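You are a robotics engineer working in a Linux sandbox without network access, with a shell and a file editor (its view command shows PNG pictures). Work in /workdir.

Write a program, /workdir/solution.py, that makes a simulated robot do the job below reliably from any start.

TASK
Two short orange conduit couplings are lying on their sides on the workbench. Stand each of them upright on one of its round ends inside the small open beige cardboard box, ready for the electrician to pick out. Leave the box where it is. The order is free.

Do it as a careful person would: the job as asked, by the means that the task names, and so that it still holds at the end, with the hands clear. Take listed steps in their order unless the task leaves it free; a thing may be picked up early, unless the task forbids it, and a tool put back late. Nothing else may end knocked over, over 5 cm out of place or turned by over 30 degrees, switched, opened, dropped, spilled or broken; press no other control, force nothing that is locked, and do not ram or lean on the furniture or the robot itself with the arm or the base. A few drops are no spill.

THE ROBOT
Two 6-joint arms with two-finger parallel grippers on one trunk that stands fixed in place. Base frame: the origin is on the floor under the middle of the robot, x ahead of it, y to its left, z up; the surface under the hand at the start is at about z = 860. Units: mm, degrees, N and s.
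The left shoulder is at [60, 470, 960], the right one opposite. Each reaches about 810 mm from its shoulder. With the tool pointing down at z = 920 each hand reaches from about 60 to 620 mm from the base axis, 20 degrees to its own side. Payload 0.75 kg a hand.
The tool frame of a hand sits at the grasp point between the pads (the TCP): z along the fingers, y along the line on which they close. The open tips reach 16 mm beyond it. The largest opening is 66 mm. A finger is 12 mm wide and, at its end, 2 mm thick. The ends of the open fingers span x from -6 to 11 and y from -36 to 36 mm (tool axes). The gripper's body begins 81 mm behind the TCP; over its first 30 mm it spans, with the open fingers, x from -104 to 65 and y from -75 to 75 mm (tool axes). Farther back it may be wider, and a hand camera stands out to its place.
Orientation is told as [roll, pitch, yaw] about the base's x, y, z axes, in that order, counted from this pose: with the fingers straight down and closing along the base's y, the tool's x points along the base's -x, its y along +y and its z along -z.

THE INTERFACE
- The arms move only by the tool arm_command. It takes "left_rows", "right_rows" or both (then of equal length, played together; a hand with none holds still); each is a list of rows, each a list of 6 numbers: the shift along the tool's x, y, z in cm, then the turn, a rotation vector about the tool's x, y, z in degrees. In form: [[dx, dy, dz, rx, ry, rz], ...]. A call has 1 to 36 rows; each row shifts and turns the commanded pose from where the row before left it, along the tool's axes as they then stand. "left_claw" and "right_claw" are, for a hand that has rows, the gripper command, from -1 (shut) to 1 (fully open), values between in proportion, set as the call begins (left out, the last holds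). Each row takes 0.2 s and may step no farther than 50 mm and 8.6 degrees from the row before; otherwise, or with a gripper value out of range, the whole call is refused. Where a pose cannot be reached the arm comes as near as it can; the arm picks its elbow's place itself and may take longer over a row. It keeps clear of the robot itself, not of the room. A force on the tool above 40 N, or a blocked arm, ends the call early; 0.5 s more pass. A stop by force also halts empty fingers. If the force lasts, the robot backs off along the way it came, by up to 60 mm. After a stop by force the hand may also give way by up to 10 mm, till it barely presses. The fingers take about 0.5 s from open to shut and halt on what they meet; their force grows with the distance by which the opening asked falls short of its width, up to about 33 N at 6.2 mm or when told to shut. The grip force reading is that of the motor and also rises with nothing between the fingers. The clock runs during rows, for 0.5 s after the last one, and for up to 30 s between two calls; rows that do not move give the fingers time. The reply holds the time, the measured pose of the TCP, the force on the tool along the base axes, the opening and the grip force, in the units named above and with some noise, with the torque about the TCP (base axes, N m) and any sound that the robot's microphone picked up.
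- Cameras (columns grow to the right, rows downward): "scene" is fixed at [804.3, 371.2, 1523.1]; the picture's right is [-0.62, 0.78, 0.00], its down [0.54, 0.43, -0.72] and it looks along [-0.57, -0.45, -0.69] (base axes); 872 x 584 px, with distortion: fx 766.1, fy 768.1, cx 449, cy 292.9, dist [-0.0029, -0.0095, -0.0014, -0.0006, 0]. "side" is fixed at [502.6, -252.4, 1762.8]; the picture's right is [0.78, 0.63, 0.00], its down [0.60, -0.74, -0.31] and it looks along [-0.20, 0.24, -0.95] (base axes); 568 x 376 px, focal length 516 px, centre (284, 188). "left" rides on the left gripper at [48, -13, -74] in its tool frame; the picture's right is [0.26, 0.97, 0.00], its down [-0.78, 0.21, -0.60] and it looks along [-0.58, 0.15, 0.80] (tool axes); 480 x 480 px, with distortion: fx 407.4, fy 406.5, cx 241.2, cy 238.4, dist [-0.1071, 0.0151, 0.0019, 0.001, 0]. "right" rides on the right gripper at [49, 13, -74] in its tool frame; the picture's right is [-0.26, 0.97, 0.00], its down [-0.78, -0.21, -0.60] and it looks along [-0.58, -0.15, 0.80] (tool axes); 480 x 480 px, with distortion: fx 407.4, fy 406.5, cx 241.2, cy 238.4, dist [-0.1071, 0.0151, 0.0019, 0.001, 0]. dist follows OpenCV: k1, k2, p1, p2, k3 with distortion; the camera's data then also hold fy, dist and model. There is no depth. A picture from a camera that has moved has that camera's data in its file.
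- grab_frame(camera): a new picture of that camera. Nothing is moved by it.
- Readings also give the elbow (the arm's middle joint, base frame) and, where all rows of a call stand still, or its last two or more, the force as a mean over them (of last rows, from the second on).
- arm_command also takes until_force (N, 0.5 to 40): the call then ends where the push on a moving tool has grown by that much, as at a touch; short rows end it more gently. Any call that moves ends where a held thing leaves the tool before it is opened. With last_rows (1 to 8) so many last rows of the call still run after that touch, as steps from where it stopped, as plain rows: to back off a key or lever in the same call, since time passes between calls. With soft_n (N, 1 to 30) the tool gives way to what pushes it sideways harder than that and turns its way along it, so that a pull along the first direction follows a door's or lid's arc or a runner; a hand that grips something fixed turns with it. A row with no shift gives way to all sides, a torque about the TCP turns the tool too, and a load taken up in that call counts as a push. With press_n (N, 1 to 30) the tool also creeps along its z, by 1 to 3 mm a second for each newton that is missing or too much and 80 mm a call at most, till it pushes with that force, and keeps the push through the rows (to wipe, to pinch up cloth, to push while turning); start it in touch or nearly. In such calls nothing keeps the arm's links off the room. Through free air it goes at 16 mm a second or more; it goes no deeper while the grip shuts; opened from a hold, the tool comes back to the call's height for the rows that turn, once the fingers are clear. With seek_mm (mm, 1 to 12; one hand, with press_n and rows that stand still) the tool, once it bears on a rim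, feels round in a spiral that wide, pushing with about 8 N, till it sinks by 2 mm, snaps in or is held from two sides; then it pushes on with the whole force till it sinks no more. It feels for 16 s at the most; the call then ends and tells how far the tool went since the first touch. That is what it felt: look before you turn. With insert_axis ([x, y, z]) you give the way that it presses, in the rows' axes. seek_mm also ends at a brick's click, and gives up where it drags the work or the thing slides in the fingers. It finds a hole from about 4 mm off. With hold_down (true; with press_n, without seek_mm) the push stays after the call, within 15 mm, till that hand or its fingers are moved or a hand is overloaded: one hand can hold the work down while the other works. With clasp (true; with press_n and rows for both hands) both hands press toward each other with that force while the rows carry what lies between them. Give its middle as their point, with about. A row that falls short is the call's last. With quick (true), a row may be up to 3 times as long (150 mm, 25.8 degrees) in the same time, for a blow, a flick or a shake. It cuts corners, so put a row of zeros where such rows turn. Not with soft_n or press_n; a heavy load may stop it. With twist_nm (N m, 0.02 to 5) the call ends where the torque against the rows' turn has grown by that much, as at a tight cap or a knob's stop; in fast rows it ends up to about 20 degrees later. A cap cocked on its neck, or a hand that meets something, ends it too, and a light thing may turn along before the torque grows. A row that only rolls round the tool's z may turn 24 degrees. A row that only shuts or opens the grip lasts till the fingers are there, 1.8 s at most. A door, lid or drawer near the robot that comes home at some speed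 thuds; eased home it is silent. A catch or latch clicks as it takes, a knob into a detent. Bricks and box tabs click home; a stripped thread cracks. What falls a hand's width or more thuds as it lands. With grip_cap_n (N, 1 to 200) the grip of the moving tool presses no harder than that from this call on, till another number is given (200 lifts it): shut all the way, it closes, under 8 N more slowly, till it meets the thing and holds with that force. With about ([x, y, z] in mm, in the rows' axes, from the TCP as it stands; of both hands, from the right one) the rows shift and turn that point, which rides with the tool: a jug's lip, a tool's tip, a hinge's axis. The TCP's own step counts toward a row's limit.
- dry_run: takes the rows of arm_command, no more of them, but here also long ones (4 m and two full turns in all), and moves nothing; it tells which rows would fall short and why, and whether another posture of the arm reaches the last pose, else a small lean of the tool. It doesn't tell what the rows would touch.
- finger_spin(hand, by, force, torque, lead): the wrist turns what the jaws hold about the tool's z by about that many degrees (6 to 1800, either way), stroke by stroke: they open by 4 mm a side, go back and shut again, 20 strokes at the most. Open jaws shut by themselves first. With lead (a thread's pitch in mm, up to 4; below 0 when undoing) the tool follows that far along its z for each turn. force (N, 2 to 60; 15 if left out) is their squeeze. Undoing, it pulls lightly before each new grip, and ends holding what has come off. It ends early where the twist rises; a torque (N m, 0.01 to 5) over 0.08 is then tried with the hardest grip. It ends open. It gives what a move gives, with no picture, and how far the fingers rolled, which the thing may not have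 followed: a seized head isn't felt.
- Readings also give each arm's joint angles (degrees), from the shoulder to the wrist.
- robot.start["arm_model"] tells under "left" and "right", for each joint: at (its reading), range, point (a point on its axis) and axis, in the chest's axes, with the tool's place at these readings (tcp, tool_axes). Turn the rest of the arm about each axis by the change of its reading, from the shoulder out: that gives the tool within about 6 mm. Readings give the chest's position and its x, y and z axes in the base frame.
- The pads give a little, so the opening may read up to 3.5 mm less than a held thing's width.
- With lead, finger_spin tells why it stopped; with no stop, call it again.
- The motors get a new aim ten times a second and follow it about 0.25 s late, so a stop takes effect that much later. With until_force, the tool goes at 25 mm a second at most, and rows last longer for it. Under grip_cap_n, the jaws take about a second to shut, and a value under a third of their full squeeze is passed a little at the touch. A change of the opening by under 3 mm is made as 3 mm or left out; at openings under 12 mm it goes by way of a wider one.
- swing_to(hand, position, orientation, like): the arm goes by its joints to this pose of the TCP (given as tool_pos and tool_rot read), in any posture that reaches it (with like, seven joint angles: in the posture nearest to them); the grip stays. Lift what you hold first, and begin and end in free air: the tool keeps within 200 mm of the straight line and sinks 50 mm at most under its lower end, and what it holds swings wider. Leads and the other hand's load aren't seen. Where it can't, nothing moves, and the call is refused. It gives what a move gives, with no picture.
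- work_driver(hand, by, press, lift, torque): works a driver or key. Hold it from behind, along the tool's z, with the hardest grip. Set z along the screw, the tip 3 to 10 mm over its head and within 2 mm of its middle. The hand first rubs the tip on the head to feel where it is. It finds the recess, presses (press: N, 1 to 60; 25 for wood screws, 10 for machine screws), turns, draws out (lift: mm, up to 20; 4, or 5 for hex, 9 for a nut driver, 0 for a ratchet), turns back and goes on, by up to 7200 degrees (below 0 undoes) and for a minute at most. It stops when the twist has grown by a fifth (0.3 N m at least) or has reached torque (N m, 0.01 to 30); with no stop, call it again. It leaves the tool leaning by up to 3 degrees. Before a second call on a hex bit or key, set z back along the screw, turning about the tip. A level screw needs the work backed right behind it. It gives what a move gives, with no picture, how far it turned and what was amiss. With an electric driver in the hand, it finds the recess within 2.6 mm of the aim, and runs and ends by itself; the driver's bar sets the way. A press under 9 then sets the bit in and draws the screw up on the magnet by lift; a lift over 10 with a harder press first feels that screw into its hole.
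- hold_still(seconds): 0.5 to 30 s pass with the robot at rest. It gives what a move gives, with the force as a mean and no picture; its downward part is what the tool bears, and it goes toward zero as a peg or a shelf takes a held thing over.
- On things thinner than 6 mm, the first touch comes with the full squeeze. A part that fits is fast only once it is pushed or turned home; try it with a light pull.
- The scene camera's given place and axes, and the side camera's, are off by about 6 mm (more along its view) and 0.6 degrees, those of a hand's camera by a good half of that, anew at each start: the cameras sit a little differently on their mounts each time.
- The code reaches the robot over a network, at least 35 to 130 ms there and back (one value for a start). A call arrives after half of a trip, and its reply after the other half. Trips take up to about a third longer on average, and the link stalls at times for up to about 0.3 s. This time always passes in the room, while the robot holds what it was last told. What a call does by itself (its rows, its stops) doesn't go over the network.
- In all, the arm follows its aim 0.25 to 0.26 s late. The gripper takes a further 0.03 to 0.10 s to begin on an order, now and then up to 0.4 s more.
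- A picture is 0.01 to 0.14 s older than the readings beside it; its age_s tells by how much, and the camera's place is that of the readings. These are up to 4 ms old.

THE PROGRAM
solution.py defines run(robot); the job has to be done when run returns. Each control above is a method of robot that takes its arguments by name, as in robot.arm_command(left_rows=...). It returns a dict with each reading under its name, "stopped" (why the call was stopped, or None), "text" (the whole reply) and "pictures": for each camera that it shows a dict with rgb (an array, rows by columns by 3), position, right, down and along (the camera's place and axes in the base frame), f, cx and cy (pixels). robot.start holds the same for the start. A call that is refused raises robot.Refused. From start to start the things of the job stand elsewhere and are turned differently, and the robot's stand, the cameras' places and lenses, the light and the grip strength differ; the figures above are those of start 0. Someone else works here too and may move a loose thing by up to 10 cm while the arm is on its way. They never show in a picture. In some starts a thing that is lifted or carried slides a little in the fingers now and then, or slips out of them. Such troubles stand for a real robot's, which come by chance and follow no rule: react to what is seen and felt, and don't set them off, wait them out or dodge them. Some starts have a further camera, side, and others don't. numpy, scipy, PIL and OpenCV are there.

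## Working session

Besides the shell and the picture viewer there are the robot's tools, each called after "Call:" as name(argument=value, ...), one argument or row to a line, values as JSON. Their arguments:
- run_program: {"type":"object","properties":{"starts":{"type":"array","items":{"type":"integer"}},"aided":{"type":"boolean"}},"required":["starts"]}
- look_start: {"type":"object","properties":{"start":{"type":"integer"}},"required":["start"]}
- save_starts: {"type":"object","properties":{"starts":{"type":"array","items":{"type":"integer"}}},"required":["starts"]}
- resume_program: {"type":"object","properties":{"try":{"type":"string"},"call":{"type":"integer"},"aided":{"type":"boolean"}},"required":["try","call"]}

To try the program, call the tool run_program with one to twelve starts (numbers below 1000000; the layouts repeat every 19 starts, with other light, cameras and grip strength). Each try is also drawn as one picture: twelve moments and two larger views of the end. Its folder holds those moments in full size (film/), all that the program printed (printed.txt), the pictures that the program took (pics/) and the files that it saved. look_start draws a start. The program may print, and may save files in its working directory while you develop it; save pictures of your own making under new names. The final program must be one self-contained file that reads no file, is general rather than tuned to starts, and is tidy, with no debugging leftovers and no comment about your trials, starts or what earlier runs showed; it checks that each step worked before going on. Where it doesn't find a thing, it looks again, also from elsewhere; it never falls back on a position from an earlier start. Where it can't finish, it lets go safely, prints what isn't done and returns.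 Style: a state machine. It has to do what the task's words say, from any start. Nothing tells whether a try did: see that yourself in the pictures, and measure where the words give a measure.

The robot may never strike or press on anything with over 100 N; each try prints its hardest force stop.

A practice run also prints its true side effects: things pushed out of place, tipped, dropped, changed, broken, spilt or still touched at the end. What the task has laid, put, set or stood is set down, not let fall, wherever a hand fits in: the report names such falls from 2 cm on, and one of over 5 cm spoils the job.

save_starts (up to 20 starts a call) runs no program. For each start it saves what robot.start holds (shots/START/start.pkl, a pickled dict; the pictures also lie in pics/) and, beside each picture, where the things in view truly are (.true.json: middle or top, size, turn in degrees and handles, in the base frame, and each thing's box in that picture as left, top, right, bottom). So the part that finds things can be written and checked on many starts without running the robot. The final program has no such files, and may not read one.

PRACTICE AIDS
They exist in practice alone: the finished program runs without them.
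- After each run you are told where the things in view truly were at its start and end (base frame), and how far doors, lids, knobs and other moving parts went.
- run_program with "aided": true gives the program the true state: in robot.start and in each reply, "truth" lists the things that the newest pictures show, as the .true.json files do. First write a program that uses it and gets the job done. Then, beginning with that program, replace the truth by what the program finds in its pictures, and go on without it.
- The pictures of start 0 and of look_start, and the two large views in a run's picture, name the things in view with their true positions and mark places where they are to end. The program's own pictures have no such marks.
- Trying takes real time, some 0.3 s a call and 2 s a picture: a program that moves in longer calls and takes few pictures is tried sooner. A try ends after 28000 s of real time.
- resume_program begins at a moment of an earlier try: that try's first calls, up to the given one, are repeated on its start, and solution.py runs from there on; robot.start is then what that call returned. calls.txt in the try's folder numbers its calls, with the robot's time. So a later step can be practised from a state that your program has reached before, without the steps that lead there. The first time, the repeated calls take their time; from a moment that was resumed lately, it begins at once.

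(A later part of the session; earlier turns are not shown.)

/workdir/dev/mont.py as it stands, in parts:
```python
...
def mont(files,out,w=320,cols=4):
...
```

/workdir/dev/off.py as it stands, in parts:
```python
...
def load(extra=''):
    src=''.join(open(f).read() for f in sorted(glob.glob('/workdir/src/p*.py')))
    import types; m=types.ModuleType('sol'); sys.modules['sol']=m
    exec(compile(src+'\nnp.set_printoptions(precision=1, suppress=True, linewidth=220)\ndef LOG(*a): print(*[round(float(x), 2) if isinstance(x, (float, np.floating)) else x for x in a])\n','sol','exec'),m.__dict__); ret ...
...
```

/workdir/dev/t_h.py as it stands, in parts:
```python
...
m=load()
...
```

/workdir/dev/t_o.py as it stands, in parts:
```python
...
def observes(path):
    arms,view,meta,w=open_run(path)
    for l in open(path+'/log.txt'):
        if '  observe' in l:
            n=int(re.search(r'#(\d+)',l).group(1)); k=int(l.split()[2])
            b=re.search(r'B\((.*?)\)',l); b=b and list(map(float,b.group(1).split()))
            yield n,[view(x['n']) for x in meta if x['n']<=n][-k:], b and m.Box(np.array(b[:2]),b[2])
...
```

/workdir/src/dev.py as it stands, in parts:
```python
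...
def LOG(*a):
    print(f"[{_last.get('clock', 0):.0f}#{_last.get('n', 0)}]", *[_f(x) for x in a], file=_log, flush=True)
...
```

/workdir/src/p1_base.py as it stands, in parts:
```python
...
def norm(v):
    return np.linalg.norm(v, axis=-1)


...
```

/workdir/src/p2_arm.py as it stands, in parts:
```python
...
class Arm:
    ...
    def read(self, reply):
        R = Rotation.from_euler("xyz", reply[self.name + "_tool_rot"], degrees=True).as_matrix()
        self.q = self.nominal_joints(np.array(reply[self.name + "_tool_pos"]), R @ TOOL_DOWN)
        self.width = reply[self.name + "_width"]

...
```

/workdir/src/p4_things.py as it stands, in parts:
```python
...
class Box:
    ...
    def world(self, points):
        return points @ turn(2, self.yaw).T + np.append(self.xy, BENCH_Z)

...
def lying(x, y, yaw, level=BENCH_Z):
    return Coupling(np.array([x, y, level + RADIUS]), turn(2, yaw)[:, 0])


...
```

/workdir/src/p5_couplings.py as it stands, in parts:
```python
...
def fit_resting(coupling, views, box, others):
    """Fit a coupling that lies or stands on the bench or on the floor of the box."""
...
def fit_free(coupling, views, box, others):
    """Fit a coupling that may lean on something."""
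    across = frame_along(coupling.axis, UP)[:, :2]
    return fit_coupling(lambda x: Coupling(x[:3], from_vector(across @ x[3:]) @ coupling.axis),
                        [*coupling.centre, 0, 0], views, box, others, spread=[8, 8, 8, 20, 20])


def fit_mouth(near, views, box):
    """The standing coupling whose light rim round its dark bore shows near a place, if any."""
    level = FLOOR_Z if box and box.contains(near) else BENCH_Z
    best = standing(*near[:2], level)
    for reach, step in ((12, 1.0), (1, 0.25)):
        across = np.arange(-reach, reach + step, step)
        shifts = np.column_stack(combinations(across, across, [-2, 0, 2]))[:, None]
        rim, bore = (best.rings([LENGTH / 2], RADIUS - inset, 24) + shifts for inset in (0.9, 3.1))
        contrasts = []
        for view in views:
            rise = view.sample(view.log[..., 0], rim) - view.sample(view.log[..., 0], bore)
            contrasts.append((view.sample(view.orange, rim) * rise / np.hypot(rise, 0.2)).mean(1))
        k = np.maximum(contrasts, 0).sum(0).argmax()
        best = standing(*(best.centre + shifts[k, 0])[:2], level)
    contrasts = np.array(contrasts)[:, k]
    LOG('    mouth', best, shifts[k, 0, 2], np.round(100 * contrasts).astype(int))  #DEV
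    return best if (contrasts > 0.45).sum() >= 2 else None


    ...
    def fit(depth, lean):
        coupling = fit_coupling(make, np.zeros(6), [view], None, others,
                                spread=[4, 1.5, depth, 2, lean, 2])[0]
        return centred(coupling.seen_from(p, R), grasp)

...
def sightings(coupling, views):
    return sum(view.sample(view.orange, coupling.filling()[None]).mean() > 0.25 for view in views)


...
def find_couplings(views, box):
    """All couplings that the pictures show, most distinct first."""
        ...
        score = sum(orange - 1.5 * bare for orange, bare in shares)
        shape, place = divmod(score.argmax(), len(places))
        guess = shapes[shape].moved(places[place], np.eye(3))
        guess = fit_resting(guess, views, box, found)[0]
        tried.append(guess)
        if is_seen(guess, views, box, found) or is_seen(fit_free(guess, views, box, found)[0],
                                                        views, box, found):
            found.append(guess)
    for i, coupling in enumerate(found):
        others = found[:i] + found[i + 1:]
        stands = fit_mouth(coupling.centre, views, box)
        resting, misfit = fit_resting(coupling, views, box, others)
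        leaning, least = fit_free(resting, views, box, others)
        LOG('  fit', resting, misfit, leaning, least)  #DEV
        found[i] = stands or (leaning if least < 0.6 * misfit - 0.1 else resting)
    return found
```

```bash
cd /workdir && cat src/p3_view.py src/p4_things.py
```

```text
# -------------------------------------------------------------------- cameras

class View:
    """A picture with the lens and pose of its camera."""

    def __init__(self, picture, arm=None):
        self.rgb = np.asarray(picture["rgb"])
        self.focal = np.array([picture["f"], picture.get("fy", picture["f"])], float)
        self.centre = np.array([picture["cx"], picture["cy"]], float)
        self.dist = np.array(picture.get("dist", np.zeros(5)), float)
        u, _, v = np.linalg.svd(np.array([picture[k] for k in ("right", "down", "along")]).T)
        self.t, self.R = np.array(picture["position"], float), u @ v
        self.told = self.t, self.R
        self.arm = arm
        self.q = arm.joints_of_view(self) if arm else None
        self.fingers = self.finger_mask()
        self.log = np.log(cv2.GaussianBlur(self.rgb.astype(np.float32), (0, 0), 0.7) + 6)
        self.grey = self.log.mean(2)
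        self.wood, self.orange = self.colours()

    def place(self, error=None):
        """Put the camera where the calibration says it is."""
        if self.arm:
            self.t, self.R = self.arm.camera(*self.arm.pose(self.q))
        else:
            self.t, self.R = self.told[0] + error[:3], from_vector(error[3:]) @ self.told[1]

    def project(self, points):
        """Pixels of points; far outside the picture for those not in front of it."""
        c = (points - self.t) @ self.R
        depth = np.maximum(c[..., 2], 1e-3)
        x, y = c[..., 0] / depth, c[..., 1] / depth
        r = np.minimum(x * x + y * y, 2.0)
        k1, k2, p1, p2, k3 = self.dist
        gain = 1 + r * (k1 + r * (k2 + r * k3))
        near = r < 2.0
        u = x * gain + near * (2 * p1 * x * y + p2 * (r + 2 * x * x))
        v = y * gain + near * (2 * p2 * x * y + p1 * (r + 2 * y * y))
        return np.clip(np.stack([u, v], -1) * self.focal + self.centre, -9999, 9999)

    def faces(self, point, border=0):
        """Whether a point falls in the picture, so many pixels from its border."""
        pixel = self.project(point)
        return bool(((pixel > border) & (pixel < np.array(self.grey.shape[::-1]) - border)).all())

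    def rays(self, pixels):
        """Lines of sight in the camera's own axes."""
        flat = ((np.asarray(pixels, float) - self.centre) / self.focal).reshape(-1, 1, 2)
        flat = cv2.undistortPoints(flat, np.eye(3), self.dist).reshape(-1, 2)
        return np.column_stack([flat, np.ones(len(flat))])

    def on_level(self, pixels, z):
        d = self.rays(pixels) @ self.R.T
        return self.t + d * ((z - self.t[2]) / np.minimum(d[:, 2], -1e-3))[:, None]

    def sample(self, image, points, outside=0):
        """Values of an image at a two-dimensional array of points in the room."""
        pixels = self.project(points).astype(np.float32)
        return cv2.remap(image.astype(np.float32), pixels, None, cv2.INTER_LINEAR,
                         borderValue=(outside,) * 3)

    def finger_mask(self):
        """Where a hand's camera may see its own fingers."""
        mask = np.zeros(self.rgb.shape[:2], np.uint8)
        if self.arm:
            p, R = self.arm.nominal(self.q)
            for finger in finger_points(self.arm.width):
                points = p + finger @ R.T
                pixels = self.project(points[(points - self.t) @ self.R[:, 2] > 10])
                cv2.fillConvexPoly(mask, cv2.convexHull(pixels.astype(np.int32)), 1)
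        return cv2.dilate(mask, np.ones((25, 25))) > 0

    def colours(self):
        """Masks of wood or cardboard and of orange, judged against the bench's own hue."""
        red = self.log[..., 0] - self.log[..., 1]
        yellow = self.log[..., 1] - self.log[..., 2]
        warm = (red > 0.02) & (red < 0.5) & (yellow > 0.17) & (yellow < 0.65) & (self.grey > 4.2)
        hue = (np.median(red[warm]), np.median(yellow[warm])) if warm.sum() > 2000 else (0.2, 0.33)
        red, yellow = red - hue[0], yellow - hue[1]
        wood = (abs(red) < 0.13) & (yellow > -0.15) & (yellow < 0.33) & (self.grey > 3.6)
        orange = (red > 0.27) & (yellow > -0.1) & (self.log[..., 0] > 4.0)
        return (wood & ~(self.fingers & (self.grey < 4.45)),
                orange & ~(self.fingers & (self.log[..., 0] < 4.5)))


class Grid:
    """Square cells over the bench; rows run along x and columns along y."""

    def __init__(self, step, area=BENCH_AREA):
        self.step, self.origin = step, np.array([area[0], area[2]])
        self.x, self.y = np.meshgrid(np.arange(area[0], area[1], step),
                                     np.arange(area[2], area[3], step), indexing="ij")

    def points(self, z):
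        return np.stack([self.x, self.y, np.full(self.x.shape, float(z))], -1)

    def place(self, cells):
        return self.origin + self.step * np.asarray(cells)


# ---------------------------------------------------------------- calibration

def grain_features(view):
    """Distinct spots of wood grain: places on the bench, descriptors, lines of sight."""
    grid = Grid(0.8)
    points = grid.points(BENCH_Z)
    reach = norm(points - view.t)
    usable = (view.sample(view.wood, points) > 0.9) & (view.t[2] - BENCH_Z > 0.38 * reach)
    usable = cv2.erode(usable.astype(np.uint8), np.ones((11, 11)))
    if usable.sum() < 3000:
        return None
    left, top, width, height = cv2.boundingRect(usable)
    window = np.s_[top:top + height, left:left + width]
    grey = view.sample(view.grey, points[window])
    grain = cv2.GaussianBlur(grey, (0, 0), 0.8) - cv2.GaussianBlur(grey, (0, 0), 7)
    grain = np.clip(128 + 900 * grain, 0, 255).astype(np.uint8)
    detector = cv2.SIFT_create(contrastThreshold=0.02, enable_precise_upscale=True)
    keys = sorted(detector.detect(grain, usable[window]), key=lambda k: -k.response)[:1500]
    keys = list({key.pt: key for key in keys}.values())
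    if len(keys) < 20:
        return None
    for key in keys:
        key.angle = 0
    keys, descriptors = detector.compute(grain, keys)
    xy = grid.place(np.array([key.pt[::-1] for key in keys]) + (top, left))
    spots = np.column_stack([xy, np.full(len(xy), BENCH_Z)])
    return xy, descriptors, view.rays(view.project(spots))


def match_grain(first, second):
    """Lines of sight to the same spots of the bench in two views."""
    pairs = [(a.queryIdx, a.trainIdx)
             for a, b in cv2.BFMatcher().knnMatch(first[1], second[1], k=2)
             if a.distance < 0.8 * b.distance]
    pairs = np.array(pairs, int).reshape(-1, 2)
    pairs = pairs[norm(first[0][pairs[:, 0]] - second[0][pairs[:, 1]]) < 90]
    if len(pairs) < 12:
        return None
    _, good = cv2.findHomography(first[0][pairs[:, 0]], second[0][pairs[:, 1]], cv2.RANSAC, 1.2)
    if good is None or good.sum() < 12:
        return None
    pairs = pairs[good.ravel() > 0]
    pairs = pairs[::len(pairs) // 30 + 1]
    return first[2][pairs[:, 0]], second[2][pairs[:, 1]]


class Calibration:
    """Finds the errors of arms and cameras that make all views of the bench agree."""

    ARM_SPREAD = np.array([1.2, 0.6, 0.6, 2.5, 2.5, 2.5] + [2.0] * 3 + [0.4] * 3
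                          + [2.5] * 3 + [0.3] * 3)
    SCENE_SPREAD = np.array([8.0] * 3 + [0.8] * 3)

    def __init__(self, arms):
        self.arms = arms
        self.scene_error = np.zeros(6)
        self.views, self.features, self.matches = [], [], []
        self.agreeing = np.zeros(0, int)

    def add(self, view):
        features = grain_features(view)
        for i, other in enumerate(self.features):
            rays = features and other and match_grain(features, other)
            if rays:
                self.matches.append((len(self.views), i) + rays)
        self.views.append(view)
        self.features.append(features)

    def adopt(self, x):
        for i, arm in enumerate(self.arms):
            arm.errors = x[18 * i:18 * i + 18].copy()
        self.scene_error = x[-6:].copy()
        for view in self.views:
            view.place(self.scene_error)

    def solve(self):
        self.agreeing = np.zeros(len(self.views), int)
        if not self.matches:
            return
        i, j = (np.concatenate([[m[k]] * len(m[2]) for m in self.matches]) for k in (0, 1))
        a, b = (np.vstack([m[k] for m in self.matches]) for k in (2, 3))
        spread = np.concatenate([self.ARM_SPREAD] * len(self.arms) + [self.SCENE_SPREAD])

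        def misses(x):
            self.adopt(x)
            t, R = np.array([v.t for v in self.views]), np.array([v.R for v in self.views])
            d = apply(R[i], a)
            spots = t[i] + d * ((BENCH_Z - t[i, 2]) / d[:, 2])[:, None]
            seen = apply(transposed(R[j]), spots - t[j])
            return (seen[:, :2] / seen[:, 2:] - b[:, :2]) * 400

        x = np.concatenate([arm.errors for arm in self.arms] + [self.scene_error])
        for scale in (30.0, 5.0, 1.5, 0.7, 0.7):
            weight = 1 / np.sqrt(1 + (norm(misses(x))[:, None] / scale) ** 2)
            x = least_squares(lambda x: np.append(misses(x) * weight, x / spread), x,
                              x_scale=spread, method="lm", max_nfev=3 * len(x)).x
        good = norm(misses(x)) < 1.5
        self.agreeing = np.bincount(np.append(i[good], j[good]), minlength=len(self.views))
        LOG('calib', len(good), good.mean(), np.median(norm(misses(x))), self.agreeing, *[a.errors for a in self.arms], self.scene_error)  #DEV

    def trusted_views(self, arm=None):
        return [view for view, count in zip(self.views, self.agreeing)
                if count >= 25 and (arm is None or view.arm is arm)]


# --------------------------------------------------------------------- things

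@dataclass
class Box:
    xy: np.ndarray
    yaw: float

    @property
    def middle(self):
        return np.append(self.xy, BENCH_Z + BOX_SIZE[2] / 2)

    def near(self, other):
        return norm(self.xy - other.xy) < 4 and abs((self.yaw - other.yaw + 90) % 180 - 90) < 5

    def local(self, points):
        return (points - np.append(self.xy, BENCH_Z)) @ turn(2, self.yaw)

    def world(self, points):
        return points @ turn(2, self.yaw).T + np.append(self.xy, BENCH_Z)

    def corners(self, half, height):
        signs = np.array([[1, 1], [-1, 1], [-1, -1], [1, -1]])
        return self.world(np.column_stack([signs * half, np.full(4, height)]))

    def contains(self, point):
        return bool((abs(self.local(point)[:2]) < BOX_INNER).all())

    def distance(self, points):
        """Distance from points to the box as a solid block."""
        local = self.local(points)
        over = abs(local[..., :2]) - BOX_INNER - BOX_WALL
        return solid_distance(solid_distance(over[..., 0], over[..., 1]), local[..., 2] - BOX_SIZE[2])

    def room_inside(self, points):
        """Distance from points to the box as a pit whose edge is the rim."""
        local = self.local(points)
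        return solid_distance((BOX_INNER - abs(local[..., :2])).min(-1), local[..., 2] - BOX_SIZE[2])

    def hides(self, eye, points):
        """Whether a wall stands between the eye and each point."""
        eye, end = self.local(eye), self.local(points)
        rise = np.maximum(BOX_SIZE[2] - end[:, 2:], 0) / np.maximum(eye[2] - end[:, 2:], 1e-3)
        start, way = end[:, :2], (eye - end)[:, :2] * np.minimum(rise, 1)
        within = (abs(start) < BOX_INNER).all(1) & (abs(start + way) < BOX_INNER).all(1)
        way = np.where(abs(way) < 1e-6, 1e-6, way)
        cuts = (np.array([-1, 1])[:, None, None] * (BOX_INNER + BOX_WALL) - start) / way
        crosses = np.maximum(cuts.min(0).max(1), 0) < np.minimum(cuts.max(0).min(1), 1)
        return crosses & ~within & (end[:, 2] < BOX_SIZE[2])


@dataclass
class Coupling:
    centre: np.ndarray
    axis: np.ndarray

    @property
    def upright(self):
        return abs(self.axis[2]) > 0.97

    def rings(self, stations, radius, count):
        """Circles of points round the axis."""
        angle, along = combinations(np.arange(count) * 2 * np.pi / count, stations)
        local = np.column_stack([radius * np.cos(angle), radius * np.sin(angle), along])
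        return self.centre + local @ frame_along(self.axis, UP).T

    def rims(self):
        return self.rings([-LENGTH / 2, LENGTH / 2], RADIUS + 0.3, 24)

    def filling(self):
        return self.rings(np.linspace(-0.45, 0.45, 6) * LENGTH, 0.88 * RADIUS, 8)

    def distance(self, points):
        along = (points - self.centre) @ self.axis
        across = norm(points - self.centre - along[..., None] * self.axis)
        return solid_distance(across - RADIUS, abs(along) - LENGTH / 2)

    def near(self, other):
        return norm(self.centre - other.centre) < 3.5 and norm(np.cross(self.axis, other.axis)) < 0.09

    def moved(self, p, R):
        return Coupling(p + R @ self.centre, R @ self.axis)

    def seen_from(self, p, R):
        return Coupling((self.centre - p) @ R, self.axis @ R)


def solid_distance(a, b):
    """Distance to the solid in which both of two signed distances are negative."""
    return np.hypot(np.maximum(a, 0), np.maximum(b, 0)) + np.minimum(np.maximum(a, b), 0)


def lying(x, y, yaw, level=BENCH_Z):
    return Coupling(np.array([x, y, level + RADIUS]), turn(2, yaw)[:, 0])


def standing(x, y, level=BENCH_Z):
    return Coupling(np.array([x, y, level + LENGTH / 2]), UP)


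# ------------------------------------------------------------ finding the box

def search_box(views, area=BENCH_AREA):
    """The place where the box's light rim round its darker inside shows best."""
    grid = Grid(1.5, area)
    points = grid.points(RIM_Z)
    slopes, seen = np.zeros(grid.x.shape + (2,), np.float32), np.zeros(grid.x.shape, np.float32)
    for view in views:
        grey = cv2.GaussianBlur(view.sample(view.grey, points), (0, 0), 0.7)
        card = cv2.erode((view.sample(view.wood, points) > 0.5).astype(np.uint8), np.ones((3, 3)))
        slope = np.stack(np.gradient(grey), -1)
        slopes += slope * (card / np.hypot(norm(slope), 0.05))[..., None]
        seen += card
    slopes /= np.maximum(seen, 1 + 0.15 * (len(views) - 1))[..., None]
    half = BOX_INNER / grid.step
    best = (-1.0, None)
    for yaw in np.arange(0, 180, 4.0):
        axes = turn(2, yaw)[:2, :2].T
        sides = []
        for k in (0, 1):
            across = (slopes @ axes[k]).astype(np.float32)
            for sign in (-1, 1):
                line = (sign * half[k] * axes[k]
                        + np.linspace(-0.92, 0.92, 14)[:, None] * half[1 - k] * axes[1 - k])
                sides.append(sign * shifted_mean(across, np.rint(line).astype(int)))
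        score = rim_score(np.array(sides))
        cell = np.unravel_index(score.argmax(), score.shape)
        if score[cell] > best[0]:
            best = (score[cell], Box(grid.place(cell), yaw))
    return best[1]


def shifted_mean(image, shifts):
    pad = abs(shifts).max()
    padded, (rows, columns) = np.pad(image, pad), image.shape
    return sum(padded[i:i + rows, j:j + columns] for i, j in shifts + pad) / len(shifts)


def rim_score(sides):
    return 0.6 * sides.mean(0) + 0.4 * sides.min(0)


def rim_edges(box, views):
    """For each side, how strongly the rim's inner edge shows, and how much of it is in view."""
    along = np.linspace(-0.9, 0.9, 20)
    normals = np.array([[1, 0], [-1, 0], [0, 1], [0, -1]])[:, None]
    edge = (normals + along[:, None] * normals[..., ::-1]) * BOX_INNER
    strength, count = np.zeros(4), np.zeros(4)
    for view in views:
        grey, card = [], 1
        for offset in (-1.2, 1.2):
            points = box.world(np.dstack([edge + offset * normals, np.full((4, 20), BOX_SIZE[2])]))
            grey.append(view.sample(view.grey, points))
            card = card * view.sample(view.wood, points)
        rise = grey[1] - grey[0]
        strength += (card * rise / np.hypot(rise, 0.25)).sum(1)
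        count += card.sum(1)
    return strength / np.maximum(count, 8 * len(views)), count / (20 * len(views))


def refine_box(box, views):
    """The best fit near this one, and how strongly its rim shows."""
    def cost(x):
        return -rim_edges(Box(x[:2], x[2]), views)[0].mean()

    start = np.append(box.xy, box.yaw)
    starts = start + np.column_stack(combinations([-2, 0, 2], [-2, 0, 2], [-2, 0, 2]))
    start = min(starts, key=cost)
    fit = minimize(cost, start, method="Nelder-Mead",
                   options={"initial_simplex": start + np.vstack([np.zeros(3), np.eye(3)]),
                            "xatol": 0.05, "fatol": 1e-3})
    return Box(fit.x[:2], fit.x[2]), -fit.fun


def find_box(views, last=None):
    """The box, if the pictures show it; where it was last seen is tried first."""
    fits = [refine_box(last, views)] if last else []
    if not fits or fits[0][1] < 0.5:
        fits.append(refine_box(search_box(views), views))
    LOG('    box', *fits)  #DEV
    box, score = max(fits, key=lambda fit: fit[1])
    return box if score > (0.3 if last and box.near(last) else 0.42) else None
```

```bash
cd /workdir && cat src/p6_bench.py src/p7_plan.py src/dev.py build.sh dev/t_o.py dev/t_h.py dev/sb.sh
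```

```text
# ------------------------------------------------------------------ the bench

def blurred(image, sigma):
    return cv2.GaussianBlur(image.astype(np.float32), (0, 0), sigma)


def grain_agreement(views, box, grid):
    """For each cell, how many views show wood, and how many of them show the same grain."""
    fine = Grid(grid.step / 3)
    points, masks, grains = fine.points(BENCH_Z), [], []
    corners = np.vstack([box.corners(BOX_INNER + BOX_WALL + 2, z) for z in (0, BOX_SIZE[2])])
    for view in views:
        mask = view.sample(view.wood, points) * (view.t[2] - BENCH_Z > 0.4 * norm(points - view.t))
        shadow = view.t + (corners - view.t) * (BENCH_Z - view.t[2]) / (corners - view.t)[:, 2:]
        cells = (shadow[:, 1::-1] - fine.origin[::-1]) / fine.step
        cv2.fillConvexPoly(mask, cv2.convexHull(cells.astype(np.int32)), 0)
        mask = blurred(mask, 1.5) > 0.97
        grey = view.sample(view.grey, points) * mask
        sharp, soft = (blurred(grey, s) / (blurred(mask, s) + 1e-4) for s in (0.8, 3.0))
        grain = (sharp - soft) * mask
        masks.append(mask)
        grains.append(grain / np.sqrt(blurred(grain ** 2, 3) + 1e-5))
    total, agreeing = sum(grains), 0
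    for grain, mask in zip(grains, masks):
        rest = total - grain
        power = blurred(grain ** 2, 4) * blurred(rest ** 2, 4)
        agreeing = agreeing + mask * (blurred(grain * rest, 4) > 0.45 * np.sqrt(power + 0.05))
    return sum(masks)[::3, ::3], agreeing[::3, ::3]


def within_edges(bare, grid):
    """The cells inside every long straight line at which the bare wood ends."""
    inside = np.ones(bare.shape, bool)
    for angle in np.radians(np.arange(0, 360, 1.5)):
        out = grid.x * np.cos(angle) + grid.y * np.sin(angle)
        edge = out[bare].max(initial=-np.inf)
        if (out[bare] > edge - 12).sum() * grid.step ** 2 > 8 * 200:
            inside &= out < edge - 6
    return inside


class Bench:
    """Height map of the other things on the bench, carved by every sight of bare wood."""

    STEP, TALLEST, WOODEN_HEIGHT = 4.0, 80.0, 36.0

    def __init__(self, views, box, couplings):
        self.grid = grid = Grid(self.STEP)
        floor = grid.points(BENCH_Z)
        wooden, agreeing = grain_agreement(views, box, grid)
        disputed = (wooden >= 3) & (agreeing <= 0.5 * wooden)
        plain = ndimage.binary_opening((agreeing >= 2) & ~disputed, np.ones((3, 3)))
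        under = np.min([box.distance(floor)] + [c.distance(floor) for c in couplings], 0) < 13
        top = within_edges(plain, grid)

        levels = np.arange(self.STEP / 2, self.TALLEST, self.STEP)
        voxels = np.vstack([grid.points(BENCH_Z + z) for z in levels])
        empty, witnesses = np.zeros(voxels.shape[:2], bool), 0
        for view in views:
            bare = ndimage.binary_opening(view.wood | covered(view, couplings, 1.0), np.ones((7, 7)))
            pixels = np.column_stack(combinations(*map(range, bare.shape))[::-1])
            cells = (view.on_level(pixels, BENCH_Z)[:, :2] - grid.origin) / self.STEP
            expected = ndimage.map_coordinates(top, cells.T, order=0).reshape(bare.shape)
            verdict = view.sample(np.dstack([bare, expected & ~bare & ~view.fingers]), voxels) > 0.9
            empty |= verdict[..., 0]
            witnesses = witnesses + verdict[..., 1]
        solid = ~empty.reshape(len(levels), *top.shape)
        solid = np.logical_and.accumulate(solid) | solid & (witnesses.reshape(solid.shape) >= 2)
        solid[levels < self.WOODEN_HEIGHT] |= ndimage.binary_opening(disputed, np.ones((4, 4)))
        solid = np.logical_or.accumulate((solid & top & ~under)[::-1])[::-1]
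        self.debug = wooden, agreeing, top, solid.sum(0) * self.STEP  #DEV
        solid = np.pad(solid, ((0, 6), (0, 0), (0, 0)))
        self.field = (ndimage.distance_transform_edt(~solid) - 0.5) * self.STEP
        free = ndimage.binary_closing(plain | under, iterations=3) & top & ~solid[0]
        self.room = ndimage.distance_transform_edt(free) * self.STEP

    def room_at(self, points):
        """How far the bare bench reaches round points."""
        cells = (points[:, :2] - self.grid.origin) / self.STEP
        return ndimage.map_coordinates(self.room, cells.T, order=1)

    def distance(self, points):
        """Distance from points to the other things."""
        height = (points[..., 2] - BENCH_Z) / self.STEP - 0.5
        cells = np.moveaxis((points[..., :2] - self.grid.origin) / self.STEP, -1, 0)
        above = np.maximum(height - (len(self.field) - 1), 0) * self.STEP
        return ndimage.map_coordinates(self.field, [height, *cells], order=1, mode="nearest") + above


# ------------------------------------------------------------------- planning

def side_grasp(lean):
    """A coupling in the tool frame, held near its upper end, leaning from the tool's axis."""
    axis = turn(1, lean) @ -UP
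    depth = np.interp(abs(lean), [40, 60], [8, 18])
    return Coupling(GRIP_POINT - (LENGTH / 2 - depth) * axis, axis)


END_GRASP = Coupling(GRIP_POINT, np.array([0.0, 1.0, 0.0]))
GRASPS = [side_grasp(sign * lean) for lean in (12, 20, 26, 31, 36, 41, 46, 51, 56, 65, 78)
          for sign in (-1, 1)] + [side_grasp(0), side_grasp(90), END_GRASP]


def held_width(grasp):
    return LENGTH if abs(grasp.axis[1]) > 0.7 else 2 * RADIUS


def centred(seen, planned):
    """A coupling between open fingers, as it will sit once they have shut on it."""
    flat = np.array([1.0, 0.0, 1.0])
    axis = planned.axis if held_width(planned) == LENGTH else seen.axis * flat / norm(seen.axis * flat)
    return Coupling(seen.centre * flat, axis * np.sign(axis @ planned.axis))


def strain(room, least, ample):
    """The cost of a clearance: none if ample, prohibitive below the least."""
    lack = np.maximum(ample - room, 0) / (ample - least)
    return np.where(lack > 1, np.inf, 2.5 * lack ** 2)


@dataclass
class Move:
    """A tool pose at which an arm has a coupling, resting at a place, in a grasp."""
    cost: float
    arm: Arm
    grasp: Coupling
    place: Coupling
    p: np.ndarray
    R: np.ndarray

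    def regripped(self, grasp):
        """The same move for a slightly different grasp."""
        slip = np.cross(grasp.axis, self.grasp.axis)
        R = self.R @ from_vector(np.degrees(slip))
        return replace(self, grasp=grasp, p=self.place.centre - R @ grasp.centre, R=R)


class Surroundings:
    """Everything that a hand has to keep clear of."""

    def __init__(self, bench=None, box=None, couplings=(), squeeze=0.0):
        self.bench, self.box, self.couplings, self.squeeze = bench, box, couplings, squeeze

    def clearances(self, arm, p, R, opening, boxed=False, held=None):
        """Least distances of hand poses to the bench top, other things, box and couplings."""
        centres, radii = arm.shape(opening)
        if held:
            centres, radii = np.vstack([centres, held.rims()]), np.pad(radii, (0, 48))
        points = p[:, None] + centres @ transposed(R)
        height = points[..., 2] - BENCH_Z
        far = np.full(height.shape, np.inf)
        things = self.bench.distance(points) if self.bench else height - Bench.TALLEST
        box = far if not self.box else (self.box.room_inside if boxed else self.box.distance)(points)
        distances = [height, np.where(radii > 0, np.minimum(things, height - 2), things), box,
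                     np.min([far] + [c.distance(points) for c in self.couplings], 0)]
        return np.array([(distance - radii).min(1) for distance in distances])

    def in_box(self, place):
        return self.box.contains(place.centre)

    def hover(self, place):
        """How far above its resting place a coupling is approached and left."""
        return UP * (60.0 if self.in_box(place) else 42.0)

    def moves(self, arm, grasp, places):
        """For each of some like places, the roomiest way to have the coupling there."""
        boxed = self.in_box(places[0])
        ahead = turn(2, self.box.yaw)[:, 0]
        frames = np.array([[frame_along(sign * place.axis, ahead if place.upright else UP)
                            for sign in (1, -1)] for place in places])
        R = (frames[:, :, None] @ turn(2, np.arange(0, 360, 10.0))
             @ frame_along(grasp.axis, -UP).T).reshape(len(places), -1, 3, 3)
        p = np.array([place.centre for place in places])[:, None] - R @ grasp.centre
        cost = np.full(R.shape[:2], np.inf)
        k = np.nonzero((R[..., 2, 2] < -0.35) & (abs(R[..., 2, 1]) < 0.1))
        q, above = arm.solve(p[k], R[k]), arm.solve(p[k] + self.hover(places[0]), R[k])
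        fits = arm.allows(q) & arm.allows(above)
        k, q, above = (k[0][fits], k[1][fits]), q[fits], above[fits]
        if len(q):
            opening = held_width(grasp) + 2 * (BOX_GAP if boxed else BENCH_GAP)
            top, things, box, couplings = self.clearances(arm, p[k], R[k], opening, boxed)
            joints = np.minimum(np.minimum(q, above) - arm.low, arm.high - np.maximum(q, above))
            cost[k] = (0.4 * strain(top, 0, 3) + strain(things, 2 - self.squeeze / 2, 16)
                       + strain(box, -3 - self.squeeze, 5 if boxed else 14)
                       + strain(couplings, -self.squeeze, 6)
                       + 0.15 * strain(joints, 0, 15).sum(1) + 0.002 * abs(q[:, 3])
                       + 0.15 * (1 + R[k][:, 2, 2]))
        return [Move(cost[i, j], arm, grasp, places[i], p[i, j], R[i, j])
                for i, j in enumerate(cost.argmin(1))]

    def roomiest_opening(self, move):
        """The opening that leaves as much room round the fingers as between them."""
        def room(gap):
            clearances = self.clearances(move.arm, move.p[None], move.R[None], width + 2 * gap,
                                         self.in_box(move.place))
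            return min(gap, clearances[1:].min() + 2.5) + 1e-3 * gap

        width = held_width(move.grasp)
        return width + 2 * max(np.arange(2.5, 10.1, 0.5), key=room)

    def route(self, arm, goal, opening, held=None):
        """A joint path to the goal, raised at the shoulder wherever something is in the way."""
        line = np.linspace(arm.q, goal, 25)
        p, R = arm.pose(line)
        count = max(norm(np.diff(p, axis=0)).sum() / 18, abs(goal - arm.q).max() / 7,
                    norm(to_vector(transposed(R[:-1]) @ R[1:])).sum() / 7)
        line = np.linspace(arm.q, goal, int(count) + 2)
        lifts = np.arange(0, 30, 0.75)[:, None] * np.eye(6)[1]
        p, R = arm.pose((line[:, None] - lifts).reshape(-1, 6))
        room = self.clearances(arm, p, R, opening, held=held).min(0).reshape(len(line), -1)
        ends = np.minimum(np.arange(len(line)), np.arange(len(line))[::-1])
        wanted = np.minimum(min(room[0, 0], room[-1, 0]) - 1 + 4 * ends, 20)
        need = lifts[(room >= wanted[:, None]).argmax(1), 1]
        steps = abs(np.arange(len(line))[:, None] - np.arange(len(line)))
        need = (need - 1.2 * np.maximum(steps - 1, 0)).max(1)
        path = line - need[:, None] * np.eye(6)[1]
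        return [*(path if need[0] else path[1:]), *([goal] if need[-1] else [])]


class Planner:
    """The cheapest chain of pick-and-place steps from any resting place into the box."""

    STEP_COST = 1.0

    def __init__(self, arms, surroundings):
        self.arms, self.around = arms, surroundings
        slots, slot_costs = self.slots()
        spots = self.spots()
        self.groups = [slots, [standing(*xy) for xy in spots],
                       [lying(*xy, yaw) for xy in spots[:16] for yaw in range(0, 180, 30)]]
        self.groups = [group for group in self.groups if group]
        self.options = [(arm, grasp) for arm in arms for grasp in GRASPS]
        costs = np.array([[move.cost for move in self.moves(*option)] for option in self.options])
        staging = np.array([place.centre for group in self.groups for place in group])[len(slots):]
        detour = (0.001 * norm(staging[:, :2] - surroundings.box.xy)
                  + 0.3 * strain(surroundings.bench.room_at(staging), 0, 90))
        self.to_go = np.append(slot_costs, np.full(len(staging), np.inf))
        for _ in range(4):
            self.onward = self.STEP_COST + (costs + self.to_go).min(1, initial=np.inf)
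            self.to_go[len(slots):] = detour + (costs + self.onward[:, None]).min(0)[len(slots):]

    def moves(self, arm, grasp):
        return [move for group in self.groups for move in self.around.moves(arm, grasp, group)]

    def spots(self):
        """Places on the bare bench, well apart, where a coupling can be set down for a new grip."""
        around = self.around
        points = Grid(12.0).points(BENCH_Z + RADIUS).reshape(-1, 3)
        room = np.min([around.bench.room_at(points), around.box.distance(points)]
                      + [c.distance(points) - 10 for c in around.couplings], 0)
        reach = np.array([norm((points - arm.shoulder)[:, :2]) for arm in self.arms])
        merit = (np.minimum(room, 70) - 0.1 * norm(points[:, :2] - around.box.xy)
                 - 0.3 * np.maximum(reach.min(0) - 560, 0))
        usable = (room > 36) & (reach.min(0) < 700)
        spots = []
        while usable.any() and len(spots) < 30:
            spots.append(points[np.where(usable, merit, -np.inf).argmax(), :2])
            usable &= norm(points[:, :2] - spots[-1]) > 40
        return spots

    @staticmethod
    def free_slots(around):
        """Places on the box's floor, and the cost of their nearness to walls and couplings."""
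        limit = BOX_INNER - RADIUS - 4
        xy = np.column_stack(combinations(np.linspace(-1, 1, 7), np.linspace(-1, 1, 5))) * limit
        points = around.box.world(np.column_stack([xy, np.full(len(xy), BOX_WALL + RADIUS)]))
        costs = 0.5 * strain((BOX_INNER - RADIUS - abs(xy)).min(1), 1, 7)
        for coupling in around.couplings:
            costs = costs + strain(coupling.distance(points) - RADIUS, 1.5, 9)
        free = np.isfinite(costs)
        return [standing(*point[:2], FLOOR_Z) for point in points[free]], costs[free]

    def slots(self):
        """Free slots; while the box is empty, each also bears the cost of the next coupling."""
        around = self.around
        slots, costs = self.free_slots(around)
        if not any(around.in_box(coupling) for coupling in around.couplings):
            upright = [move for arm in self.arms for grasp in GRASPS if grasp.axis[2] < -0.75
                       for move in around.moves(arm, grasp, slots)]
            upright = sorted(upright, key=lambda move: move.cost)
            options = list({(move.arm, id(move.grasp)): (move.arm, move.grasp)
                            for move in upright}.values())[:3]
            for i, slot in enumerate(slots):
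                then = Surroundings(around.bench, around.box, [slot], around.squeeze)
                left, tight = self.free_slots(then)
                later = [move.cost + cost for option in options if left
                         for move, cost in zip(then.moves(*option, left), tight)]
                costs[i] += min(later + [20.0])
        return slots, costs

    def pick(self, coupling, failed):
        """The grip with which to start on this coupling; those that failed on it come last."""
        moves = [self.around.moves(*option, [coupling])[0] for option in self.options]
        for move, onward in zip(moves, self.onward):
            move.cost += onward + 1.5 * sum(
                old.arm is move.arm and norm(old.p - move.p) < 12
                and norm(to_vector(old.R.T @ move.R)) < 12 for old in failed)
        return min(moves, key=lambda move: move.cost)

    def place(self, arm, grasp):
        """Where to set down a coupling that is held like this."""
        here = arm.pose()[0]
        return min((replace(move, cost=move.cost + to_go + 0.0005 * norm(move.p - here))
                    for move, to_go in zip(self.moves(arm, grasp), self.to_go)),
                   key=lambda move: move.cost)


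import pickle, time, traceback
np.set_printoptions(precision=1, suppress=True, linewidth=250)
_log = open('log.txt', 'w')
_t0 = time.time()
_last = {}
def _f(x):
    if isinstance(x, (float, np.floating)): return round(float(x), 2)
    if isinstance(x, Coupling): return 'C(%.1f %.1f %.1f|%.2f %.2f %.2f)' % (*x.centre, *x.axis)
    if isinstance(x, Box): return 'B(%.1f %.1f %.1f)' % (*x.xy, x.yaw)
    if isinstance(x, tuple): return '(' + ' '.join(str(_f(y)) for y in x) + ')'
    return x
def LOG(*a):
    print(f"[{_last.get('clock', 0):.0f}#{_last.get('n', 0)}]", *[_f(x) for x in a], file=_log, flush=True)
_forces = open('forces.txt', 'w')
def FORCE(arm, reply):
    print(_last.get('n', 0), arm.name, *arm.q.round(1), *reply[arm.name + '_contact_force'], int(bool(reply['stopped'])), file=_forces, flush=True)
def _things():
    return [t for t in _last.get('truth') or [] if 'coupling' in t['name'] or 'open box' in t['name']]
def TRUTH(job):
    return ' '.join('%s%s y%s t%s' % (t['name'][0], [round(c) for c in t['centre']], t.get('yaw'), t.get('tilt')) for t in _things())
def TRUE_GRASP(job):
    return TRUTH(job)
def SHOW(mv, S):
    R = mv.R; op = S.roomiest_opening(mv)
    cl = S.clearances(mv.arm, mv.p[None], R[None], op, S.in_box(mv.place))[:, 0]
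    kind = 'box' + str(S.box.local(mv.place.centre)[:2].round()) if S.in_box(mv.place) else ('stand' if mv.place.upright else 'lie') + str(mv.place.centre[:2].round())
    g = mv.grasp.axis
    return f"{mv.arm.name} {'END' if abs(g[1]) > .7 else round(np.degrees(np.arctan2(-g[0], -g[2])))} {kind} tilt {np.degrees(np.arccos(-R[2,2])):.0f} op {op:.0f} cl {np.minimum(cl,99).round().astype(int)} c {mv.cost:.1f} q {mv.arm.solve(mv.p, R).round()}"
def SAVE(job):
    h = job.bench.debug[3]; im = cv2.applyColorMap((h * 3).astype(np.uint8), cv2.COLORMAP_JET); im[h == 0] = 90; im[job.bench.room > 36] = 200; im[~job.bench.debug[2]] = 0
    im = cv2.resize(im, None, fx=2, fy=2, interpolation=cv2.INTER_NEAREST)
    px = lambda p: tuple(((p[:2] - job.bench.grid.origin) / 2)[::-1].astype(int).tolist())
    cv2.polylines(im, [np.array([px(c) for c in job.box.corners(BOX_INNER + 3, 0)])], True, (255, 0, 255), 1)
    for c in job.couplings: cv2.line(im, px(c.centre - c.axis * 22), px(c.centre + c.axis * 22), (255, 0, 255), 3)
    cv2.imwrite('map.png', im)
    pickle.dump(dict(bench=job.bench, box=(job.box.xy, job.box.yaw), couplings=[(c.centre, c.axis) for c in job.couplings], errors=[a.errors for a in job.arms], scene=job.calibration.scene_error, start={k: v for k, v in job.robot.start.items()}) | dict(bench={k: (v.astype(np.float16) if k == 'field' else v) for k, v in vars(job.bench).items() if k != 'grid'}), open('world.pkl', 'wb'))
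class Spy:
    def __init__(s, robot): s._r = robot; s.start = robot.start; s.Refused = robot.Refused; s.meta = []
    def __getattr__(s, name):
        f = getattr(s._r, name)
        def call(**k):
            r = f(**k); _last['n'] = _last.get('n', 0) + 1
            for key in ('truth', 'clock'):
                if r.get(key): _last[key] = r[key]
            for n in ('left', 'right'):
                if n + '_width' in r: _last[n] = r[n + '_width']
            if name == 'grab_frame':
                pic = r['pictures'][k['camera']]
                s.meta.append(dict(n=_last['n'], camera=k['camera'], pic={a: b for a, b in pic.items() if a != 'rgb'}, width=_last.get(k['camera']), truth=r.get('truth')))
            elif 'sound' in r['text'].lower() or 'thud' in r['text']: LOG('SOUND', [l for l in r['text'].split('\n') if 'sound' in l.lower() or 'thud' in l])
            return r
        return call
_run = run
def run(robot):
    spy = Spy(robot)
    try: _run(spy)
    except Exception:
        LOG('CRASH', traceback.format_exc()); raise
    finally:
        pickle.dump(spy.meta, open('meta.pkl', 'wb')); LOG('END real', time.time() - _t0)
#!/bin/bash
cd /workdir
if [ "$1" = final ]; then cat src/p*.py | grep -v '#DEV$' > solution.py; else cat src/p*.py src/dev.py > solution.py; fi
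python3 -m pyflakes solution.py 2>/dev/null; python3 -c "import ast;ast.parse(open('solution.py').read())"
# replay the observe steps of a run
import sys,re,time; sys.path.insert(0,'/workdir/dev')
from t_h import *
def f(c): return 'C(%.1f %.1f %.1f|%.2f %.2f %.2f)' % (*c.centre, *c.axis)
m.Coupling.__repr__=f
def observes(path):
    arms,view,meta,w=open_run(path)
    for l in open(path+'/log.txt'):
        if '  observe' in l:
            n=int(re.search(r'#(\d+)',l).group(1)); k=int(l.split()[2])
            b=re.search(r'B\((.*?)\)',l); b=b and list(map(float,b.group(1).split()))
            yield n,[view(x['n']) for x in meta if x['n']<=n][-k:], b and m.Box(np.array(b[:2]),b[2])
if __name__=='__main__':
  for path in sys.argv[1:]:
    path,_,ns=path.partition(':')
    for n,views,box in observes(path):
        if ns and str(n) not in ns.split(','): continue
        print('==',n,[(t['centre'],t.get('tilt')) for t in views[0].truth if 'coupl' in t['name']])
        t=time.time(); print(m.find_couplings(views,box), round(time.time()-t,1))
import sys, pickle, glob, numpy as np, cv2
sys.path.insert(0,'/workdir/dev')
from off import *; from mont import mont
m=load()
def open_run(path):
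    w=pickle.load(open(path+'/world.pkl','rb')); meta=pickle.load(open(path+'/meta.pkl','rb'))
    class R: start=w['start']
    arms={n:m.Arm(R,n) for n in ('left','right')}
    for a,e in zip(arms.values(),w['errors']): a.errors=e
    files=[f for f in sorted(glob.glob(path+'/pics/*.png')) if not f.split('/')[-1].startswith('000')]
    assert len(files)==len(meta),(len(files),len(meta))
    def view(n):
        i=[k for k,x in enumerate(meta) if x['n']==n][0]; x=meta[i]
        pic=dict(x['pic'],rgb=cv2.imread(files[i])[...,::-1].copy())
        a=arms.get(x['camera'])
        if a: a.width=x['width']
        v=m.View(pic,a); v.place(w['scene']); v.truth=x['truth']; v.file=files[i]
        return v
    return arms,view,meta,w
if __name__=='__main__':
    arms,view,meta,w=open_run(sys.argv[1])
    ims=[]
    for n in map(int,sys.argv[2:]):
        v=view(n); im=v.rgb[...,::-1].copy()
        c,_=cv2.findContours(v.orange.astype(np.uint8),cv2.RETR_LIST,cv2.CHAIN_APPROX_NONE)
        cv2.drawContours(im,c,-1,(255,255,0),1); cv2.putText(im,str(n),(5,20),0,.6,(0,255,0),2)
        ims.append(im)
    mont(ims,'/workdir/pics/m.png',480,3)
for d in runs/$1_start*; do echo "== $d: $(grep -c '  pick' $d/log.txt) picks"; grep "SETBACK\|STOP\|REFUSED\|SOUND\|blocked\|CRASH\|doubt" $d/log.txt | cut -c1-130; done
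```

```bash
cd /workdir && python3 - <<'E'
p='src/p5_couplings.py'
s=open(p).read()
old=s[s.index("    for i, coupling in enumerate(found):\n        others = found[:i]"):]
new='''    for i, coupling in enumerate(found):
        found[i] = (fit_mouth(coupling.centre, views, box)
                    or fit_outlines(coupling, views, box, found[:i] + found[i + 1:]))
    return found


'''
s=s.replace(old,new)
s=s.replace('''def fit_mouth(near''','''def fit_outlines(coupling, views, box, others):
    """The pose that explains the outlines best; one that seems to stand may lie after all."""
    guesses = [lying(*coupling.centre[:2], yaw) for yaw in range(0, 180, 45) if coupling.upright]
    resting, misfit = min((fit_resting(guess, views, box, others) for guess in [coupling] + guesses),
                          key=lambda fit: fit[1])
    leaning, least = fit_free(resting, views, box, others)
    LOG('  fit', resting, misfit, leaning, least)  #DEV
    return leaning if least < 0.6 * misfit - 0.1 else resting


def fit_mouth(near''')
open(p,'w').write(s)
E
./build.sh; cat dev/off.py; python3 dev/t_o.py runs/011_start128:37 runs/011_start20015:37; nproc
```

```text
import sys, glob, os, pickle, json
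def load(extra=''):
    src=''.join(open(f).read() for f in sorted(glob.glob('/workdir/src/p*.py')))
    import types; m=types.ModuleType('sol'); sys.modules['sol']=m
    exec(compile(src+'\nnp.set_printoptions(precision=1, suppress=True, linewidth=220)\ndef LOG(*a): print(*[round(float(x), 2) if isinstance(x, (float, np.floating)) else x for x in a])\n','sol','exec'),m.__dict__); return m
class Fake:
    def __init__(s,n): s.start=pickle.load(open(f'/workdir/shots/{n}/start.pkl','rb'))
def truth(n):
    th={}
    for f in glob.glob(f'/workdir/shots/{n}/pics/*.true.json'):
        for t in json.load(open(f))['things']: th[(t['name'],tuple(t['centre']))]=t
    return list(th.values())
def survey(m, path):
    d=pickle.load(open(path+'/survey.pkl','rb'))
    class R: start=d['start']
    arms=[m.Arm(R,'left'),m.Arm(R,'right')]
    for i,a in enumerate(arms): a.errors=d['x'][18*i:18*i+18]
    views=[]; th={}
    for name,pic,tr in d['pics']:
        v=m.View(pic,{'left':arms[0],'right':arms[1]}.get(name)); v.place(d['x'][-6:]); views.append(v)
        for t in tr: th[(t['name'],tuple(t['centre']))]=t
    return arms,views,list(th.values())
== 37 [([383.0, -112.0, 873.0], 0), ([516.0, 157.0, 873.0], 0)]
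    seen [100   0 100  38] [0 0 0 0]
    seen [91 96  0  0] [3 0 0 0]
    mouth C(387.9 -115.5 882.5|0.00 0.00 1.00) 2.0 [  3   0 -16  23]
  fit C(384.1 -114.5 873.0|-0.80 0.60 0.00) 0.16 C(384.2 -114.5 873.4|-0.80 0.60 -0.00) 0.15
    mouth C(503.7 164.9 882.5|0.00 0.00 1.00) -2.0 [ 5 14  0  0]
  fit C(518.2 153.8 873.0|0.90 0.44 0.00) 0.23 C(518.1 153.8 874.1|0.90 0.44 -0.06) 0.17
[C(384.1 -114.5 873.0|-0.80 0.60 0.00), C(518.2 153.8 873.0|0.90 0.44 0.00)] 0.7
== 37 [([404.0, -325.0, 873.0], 0), ([553.0, -47.0, 873.0], 0)]
    seen [100 100   0   0] [0 0 0 0]
    seen [ 99   0 100   0] [0 0 0 0]
    mouth C(543.0 -32.9 882.5|0.00 0.00 1.00) -2.0 [13 17  0  0]
  fit C(550.9 -44.8 873.0|0.54 0.84 0.00) 0.45 C(550.9 -44.8 873.0|0.54 0.84 -0.03) 0.43
    mouth C(405.3 -316.6 882.5|0.00 0.00 1.00) 2.0 [12  0  5  0]
  fit C(402.3 -322.9 873.0|1.00 -0.08 0.00) 0.35 C(402.5 -323.0 874.5|1.00 -0.08 0.01) 0.25
[C(550.9 -44.8 873.0|0.54 0.84 0.00), C(402.3 -322.9 873.0|1.00 -0.08 0.00)] 0.6
2
```

```bash
cd /workdir && cat > dev/t_all.py <<'E'
# replay all observes and compare with the truth; print outliers only
import sys,re,time; sys.path.insert(0,'/workdir/dev')
from t_o import *
m.LOG=lambda *a:None
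tot=bad=0
for path in sys.argv[1:]:
    try:
        for n,views,box in observes(path):
            th={tuple(t['centre']):t for v in views for t in (v.truth or []) if 'coupl' in t['name']}
            cs=m.find_couplings(views,box)
            for c in cs:
                tot+=1
                t=min(th.values(),key=lambda t:np.linalg.norm(np.array(t['centre'])-c.centre))
                d=c.centre-t['centre']; up=t['centre'][2]>880
                if np.linalg.norm(d[:2])>6.5 or up!=c.upright or abs(d[2])>2:
                    bad+=1; print(path,n,len(views),c,t['centre'],t.get('tilt'),m.sightings(c,views))
    except Exception as e: print(path,'ERR',repr(e))
print(tot,bad)
E
(python3 dev/t_all.py runs/010_start*/ > /tmp/a.txt 2>&1 &  python3 dev/t_all.py runs/011_start*/ > /tmp/b.txt 2>&1; wait); cat /tmp/a.txt /tmp/b.txt
```

```text
runs/010_start13/ 85 4 C(510.9 226.5 873.0|0.69 0.73 0.00) [505.0, 230.0, 873.0] 0 3
runs/010_start13/ 118 4 C(510.7 226.7 873.0|0.69 0.72 0.00) [505.0, 230.0, 873.0] 0 3
runs/010_start2/ 38 4 C(603.3 -215.7 873.0|0.72 0.70 0.00) [602.0, -209.0, 873.0] 0 2
runs/010_start2/ 38 4 C(661.0 159.7 873.0|0.63 0.77 0.00) [656.0, 166.0, 873.0] 0 2
runs/010_start2/ 52 4 C(603.7 -215.6 873.0|0.72 0.69 0.00) [602.0, -209.0, 873.0] 0 2
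runs/010_start2/ 52 4 C(660.7 159.7 873.0|0.63 0.78 0.00) [656.0, 166.0, 873.0] 0 2
runs/010_start2/ 183 4 C(602.8 -215.6 873.0|0.72 0.69 0.00) [602.0, -209.0, 873.0] 0 3
runs/010_start3/ 37 4 C(321.8 -171.8 873.0|0.99 0.16 0.00) [329.0, -170.0, 873.0] 0 2
runs/010_start3/ 37 4 C(493.9 168.2 873.0|-0.18 0.98 0.00) [501.0, 170.0, 873.0] 0 2
runs/010_start3/ 70 3 C(321.0 -171.3 873.0|0.99 0.14 0.00) [329.0, -170.0, 873.0] 0 2
runs/010_start3/ 70 3 C(525.5 12.3 886.5|0.00 0.00 1.00) [533.0, 14.0, 887.0] 90 2
runs/010_start3/ 95 2 C(428.3 5.0 882.5|0.00 0.00 1.00) [437.0, 5.0, 883.0] 90 2
runs/010_start3/ 95 2 C(525.6 12.2 886.5|0.00 0.00 1.00) [533.0, 14.0, 887.0] 90 2
runs/010_start3/ 123 2 C(507.4 38.8 886.5|0.00 0.00 1.00) [514.0, 41.0, 886.0] 90 2
runs/010_start3/ 123 2 C(525.5 12.4 886.5|0.00 0.00 1.00) [533.0, 14.0, 886.0] 90 2
133 15
runs/011_start116/ 39 4 C(659.6 159.2 873.0|0.64 0.77 0.00) [656.0, 166.0, 873.0] 0 3
runs/011_start116/ 39 4 C(602.9 -215.5 873.0|0.72 0.69 0.00) [602.0, -209.0, 873.0] 0 2
runs/011_start116/ 74 4 C(600.6 195.9 873.0|0.01 1.00 0.00) [596.0, 202.0, 873.0] 60 3
runs/011_start116/ 74 4 C(602.8 -215.6 873.0|0.72 0.69 0.00) [602.0, -209.0, 873.0] 0 2
runs/011_start116/ 106 3 C(548.3 36.2 886.5|0.00 0.00 1.00) [545.0, 42.0, 887.0] 90 2
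runs/011_start116/ 133 3 C(548.0 36.2 886.5|0.00 0.00 1.00) [545.0, 42.0, 887.0] 90 3
106 6
```

```bash
cd /workdir && cat > dev/t_map.py <<'E'
import sys,pickle,numpy as np,cv2; sys.path.insert(0,'/workdir/dev')
from mont import mont
ims=[]
for path in sys.argv[1:]:
    w=pickle.load(open(path+'/world.pkl','rb')); wooden,agree,top,h=w['bench']['debug']
    im=np.zeros(top.shape+(3,),np.uint8); im[wooden>=1]=(60,60,140); im[wooden>=2]=(80,140,140); im[agree>=2]=(200,200,200)
    im[h>0]=(im[h>0]*0.5+np.array([120,0,0])).astype(np.uint8)
    im=cv2.resize(im,None,fx=2,fy=2,interpolation=cv2.INTER_NEAREST)
    c,_=cv2.findContours(cv2.resize(top.astype(np.uint8),None,fx=2,fy=2,interpolation=cv2.INTER_NEAREST),cv2.RETR_LIST,cv2.CHAIN_APPROX_NONE)
    cv2.drawContours(im,c,-1,(0,255,0),1); cv2.putText(im,path[-12:],(5,15),0,.5,(0,255,255),1)
    ims.append(im)
mont(ims,'/workdir/pics/m.png',460,4)
E
python3 dev/t_map.py runs/011_start* runs/010_start0 runs/010_start1; cat dev/mont.py
```

```text
import sys, cv2, numpy as np, glob, os
def mont(files,out,w=320,cols=4):
    ims=[]
    for f in files:
        i=cv2.imread(f) if isinstance(f,str) else f
        k=w/max(i.shape[:2]); i=cv2.resize(i,None,fx=k,fy=k,interpolation=cv2.INTER_AREA if k<1 else cv2.INTER_CUBIC)
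        if isinstance(f,str): cv2.putText(i,os.path.basename(f)[:-4],(4,16),0,.5,(0,255,0),1)
        ims.append(i)
    h=max(i.shape[0] for i in ims)
    ims=[cv2.copyMakeBorder(i,0,h-i.shape[0],0,w-i.shape[1],0) for i in ims]
    while len(ims)%cols: ims.append(ims[0]*0)
    cv2.imwrite(out,np.vstack([np.hstack(ims[k:k+cols]) for k in range(0,len(ims),cols)]))
if __name__=='__main__':
    mont(sys.argv[3:],'/workdir/pics/m.png',int(sys.argv[1]),int(sys.argv[2]))
```

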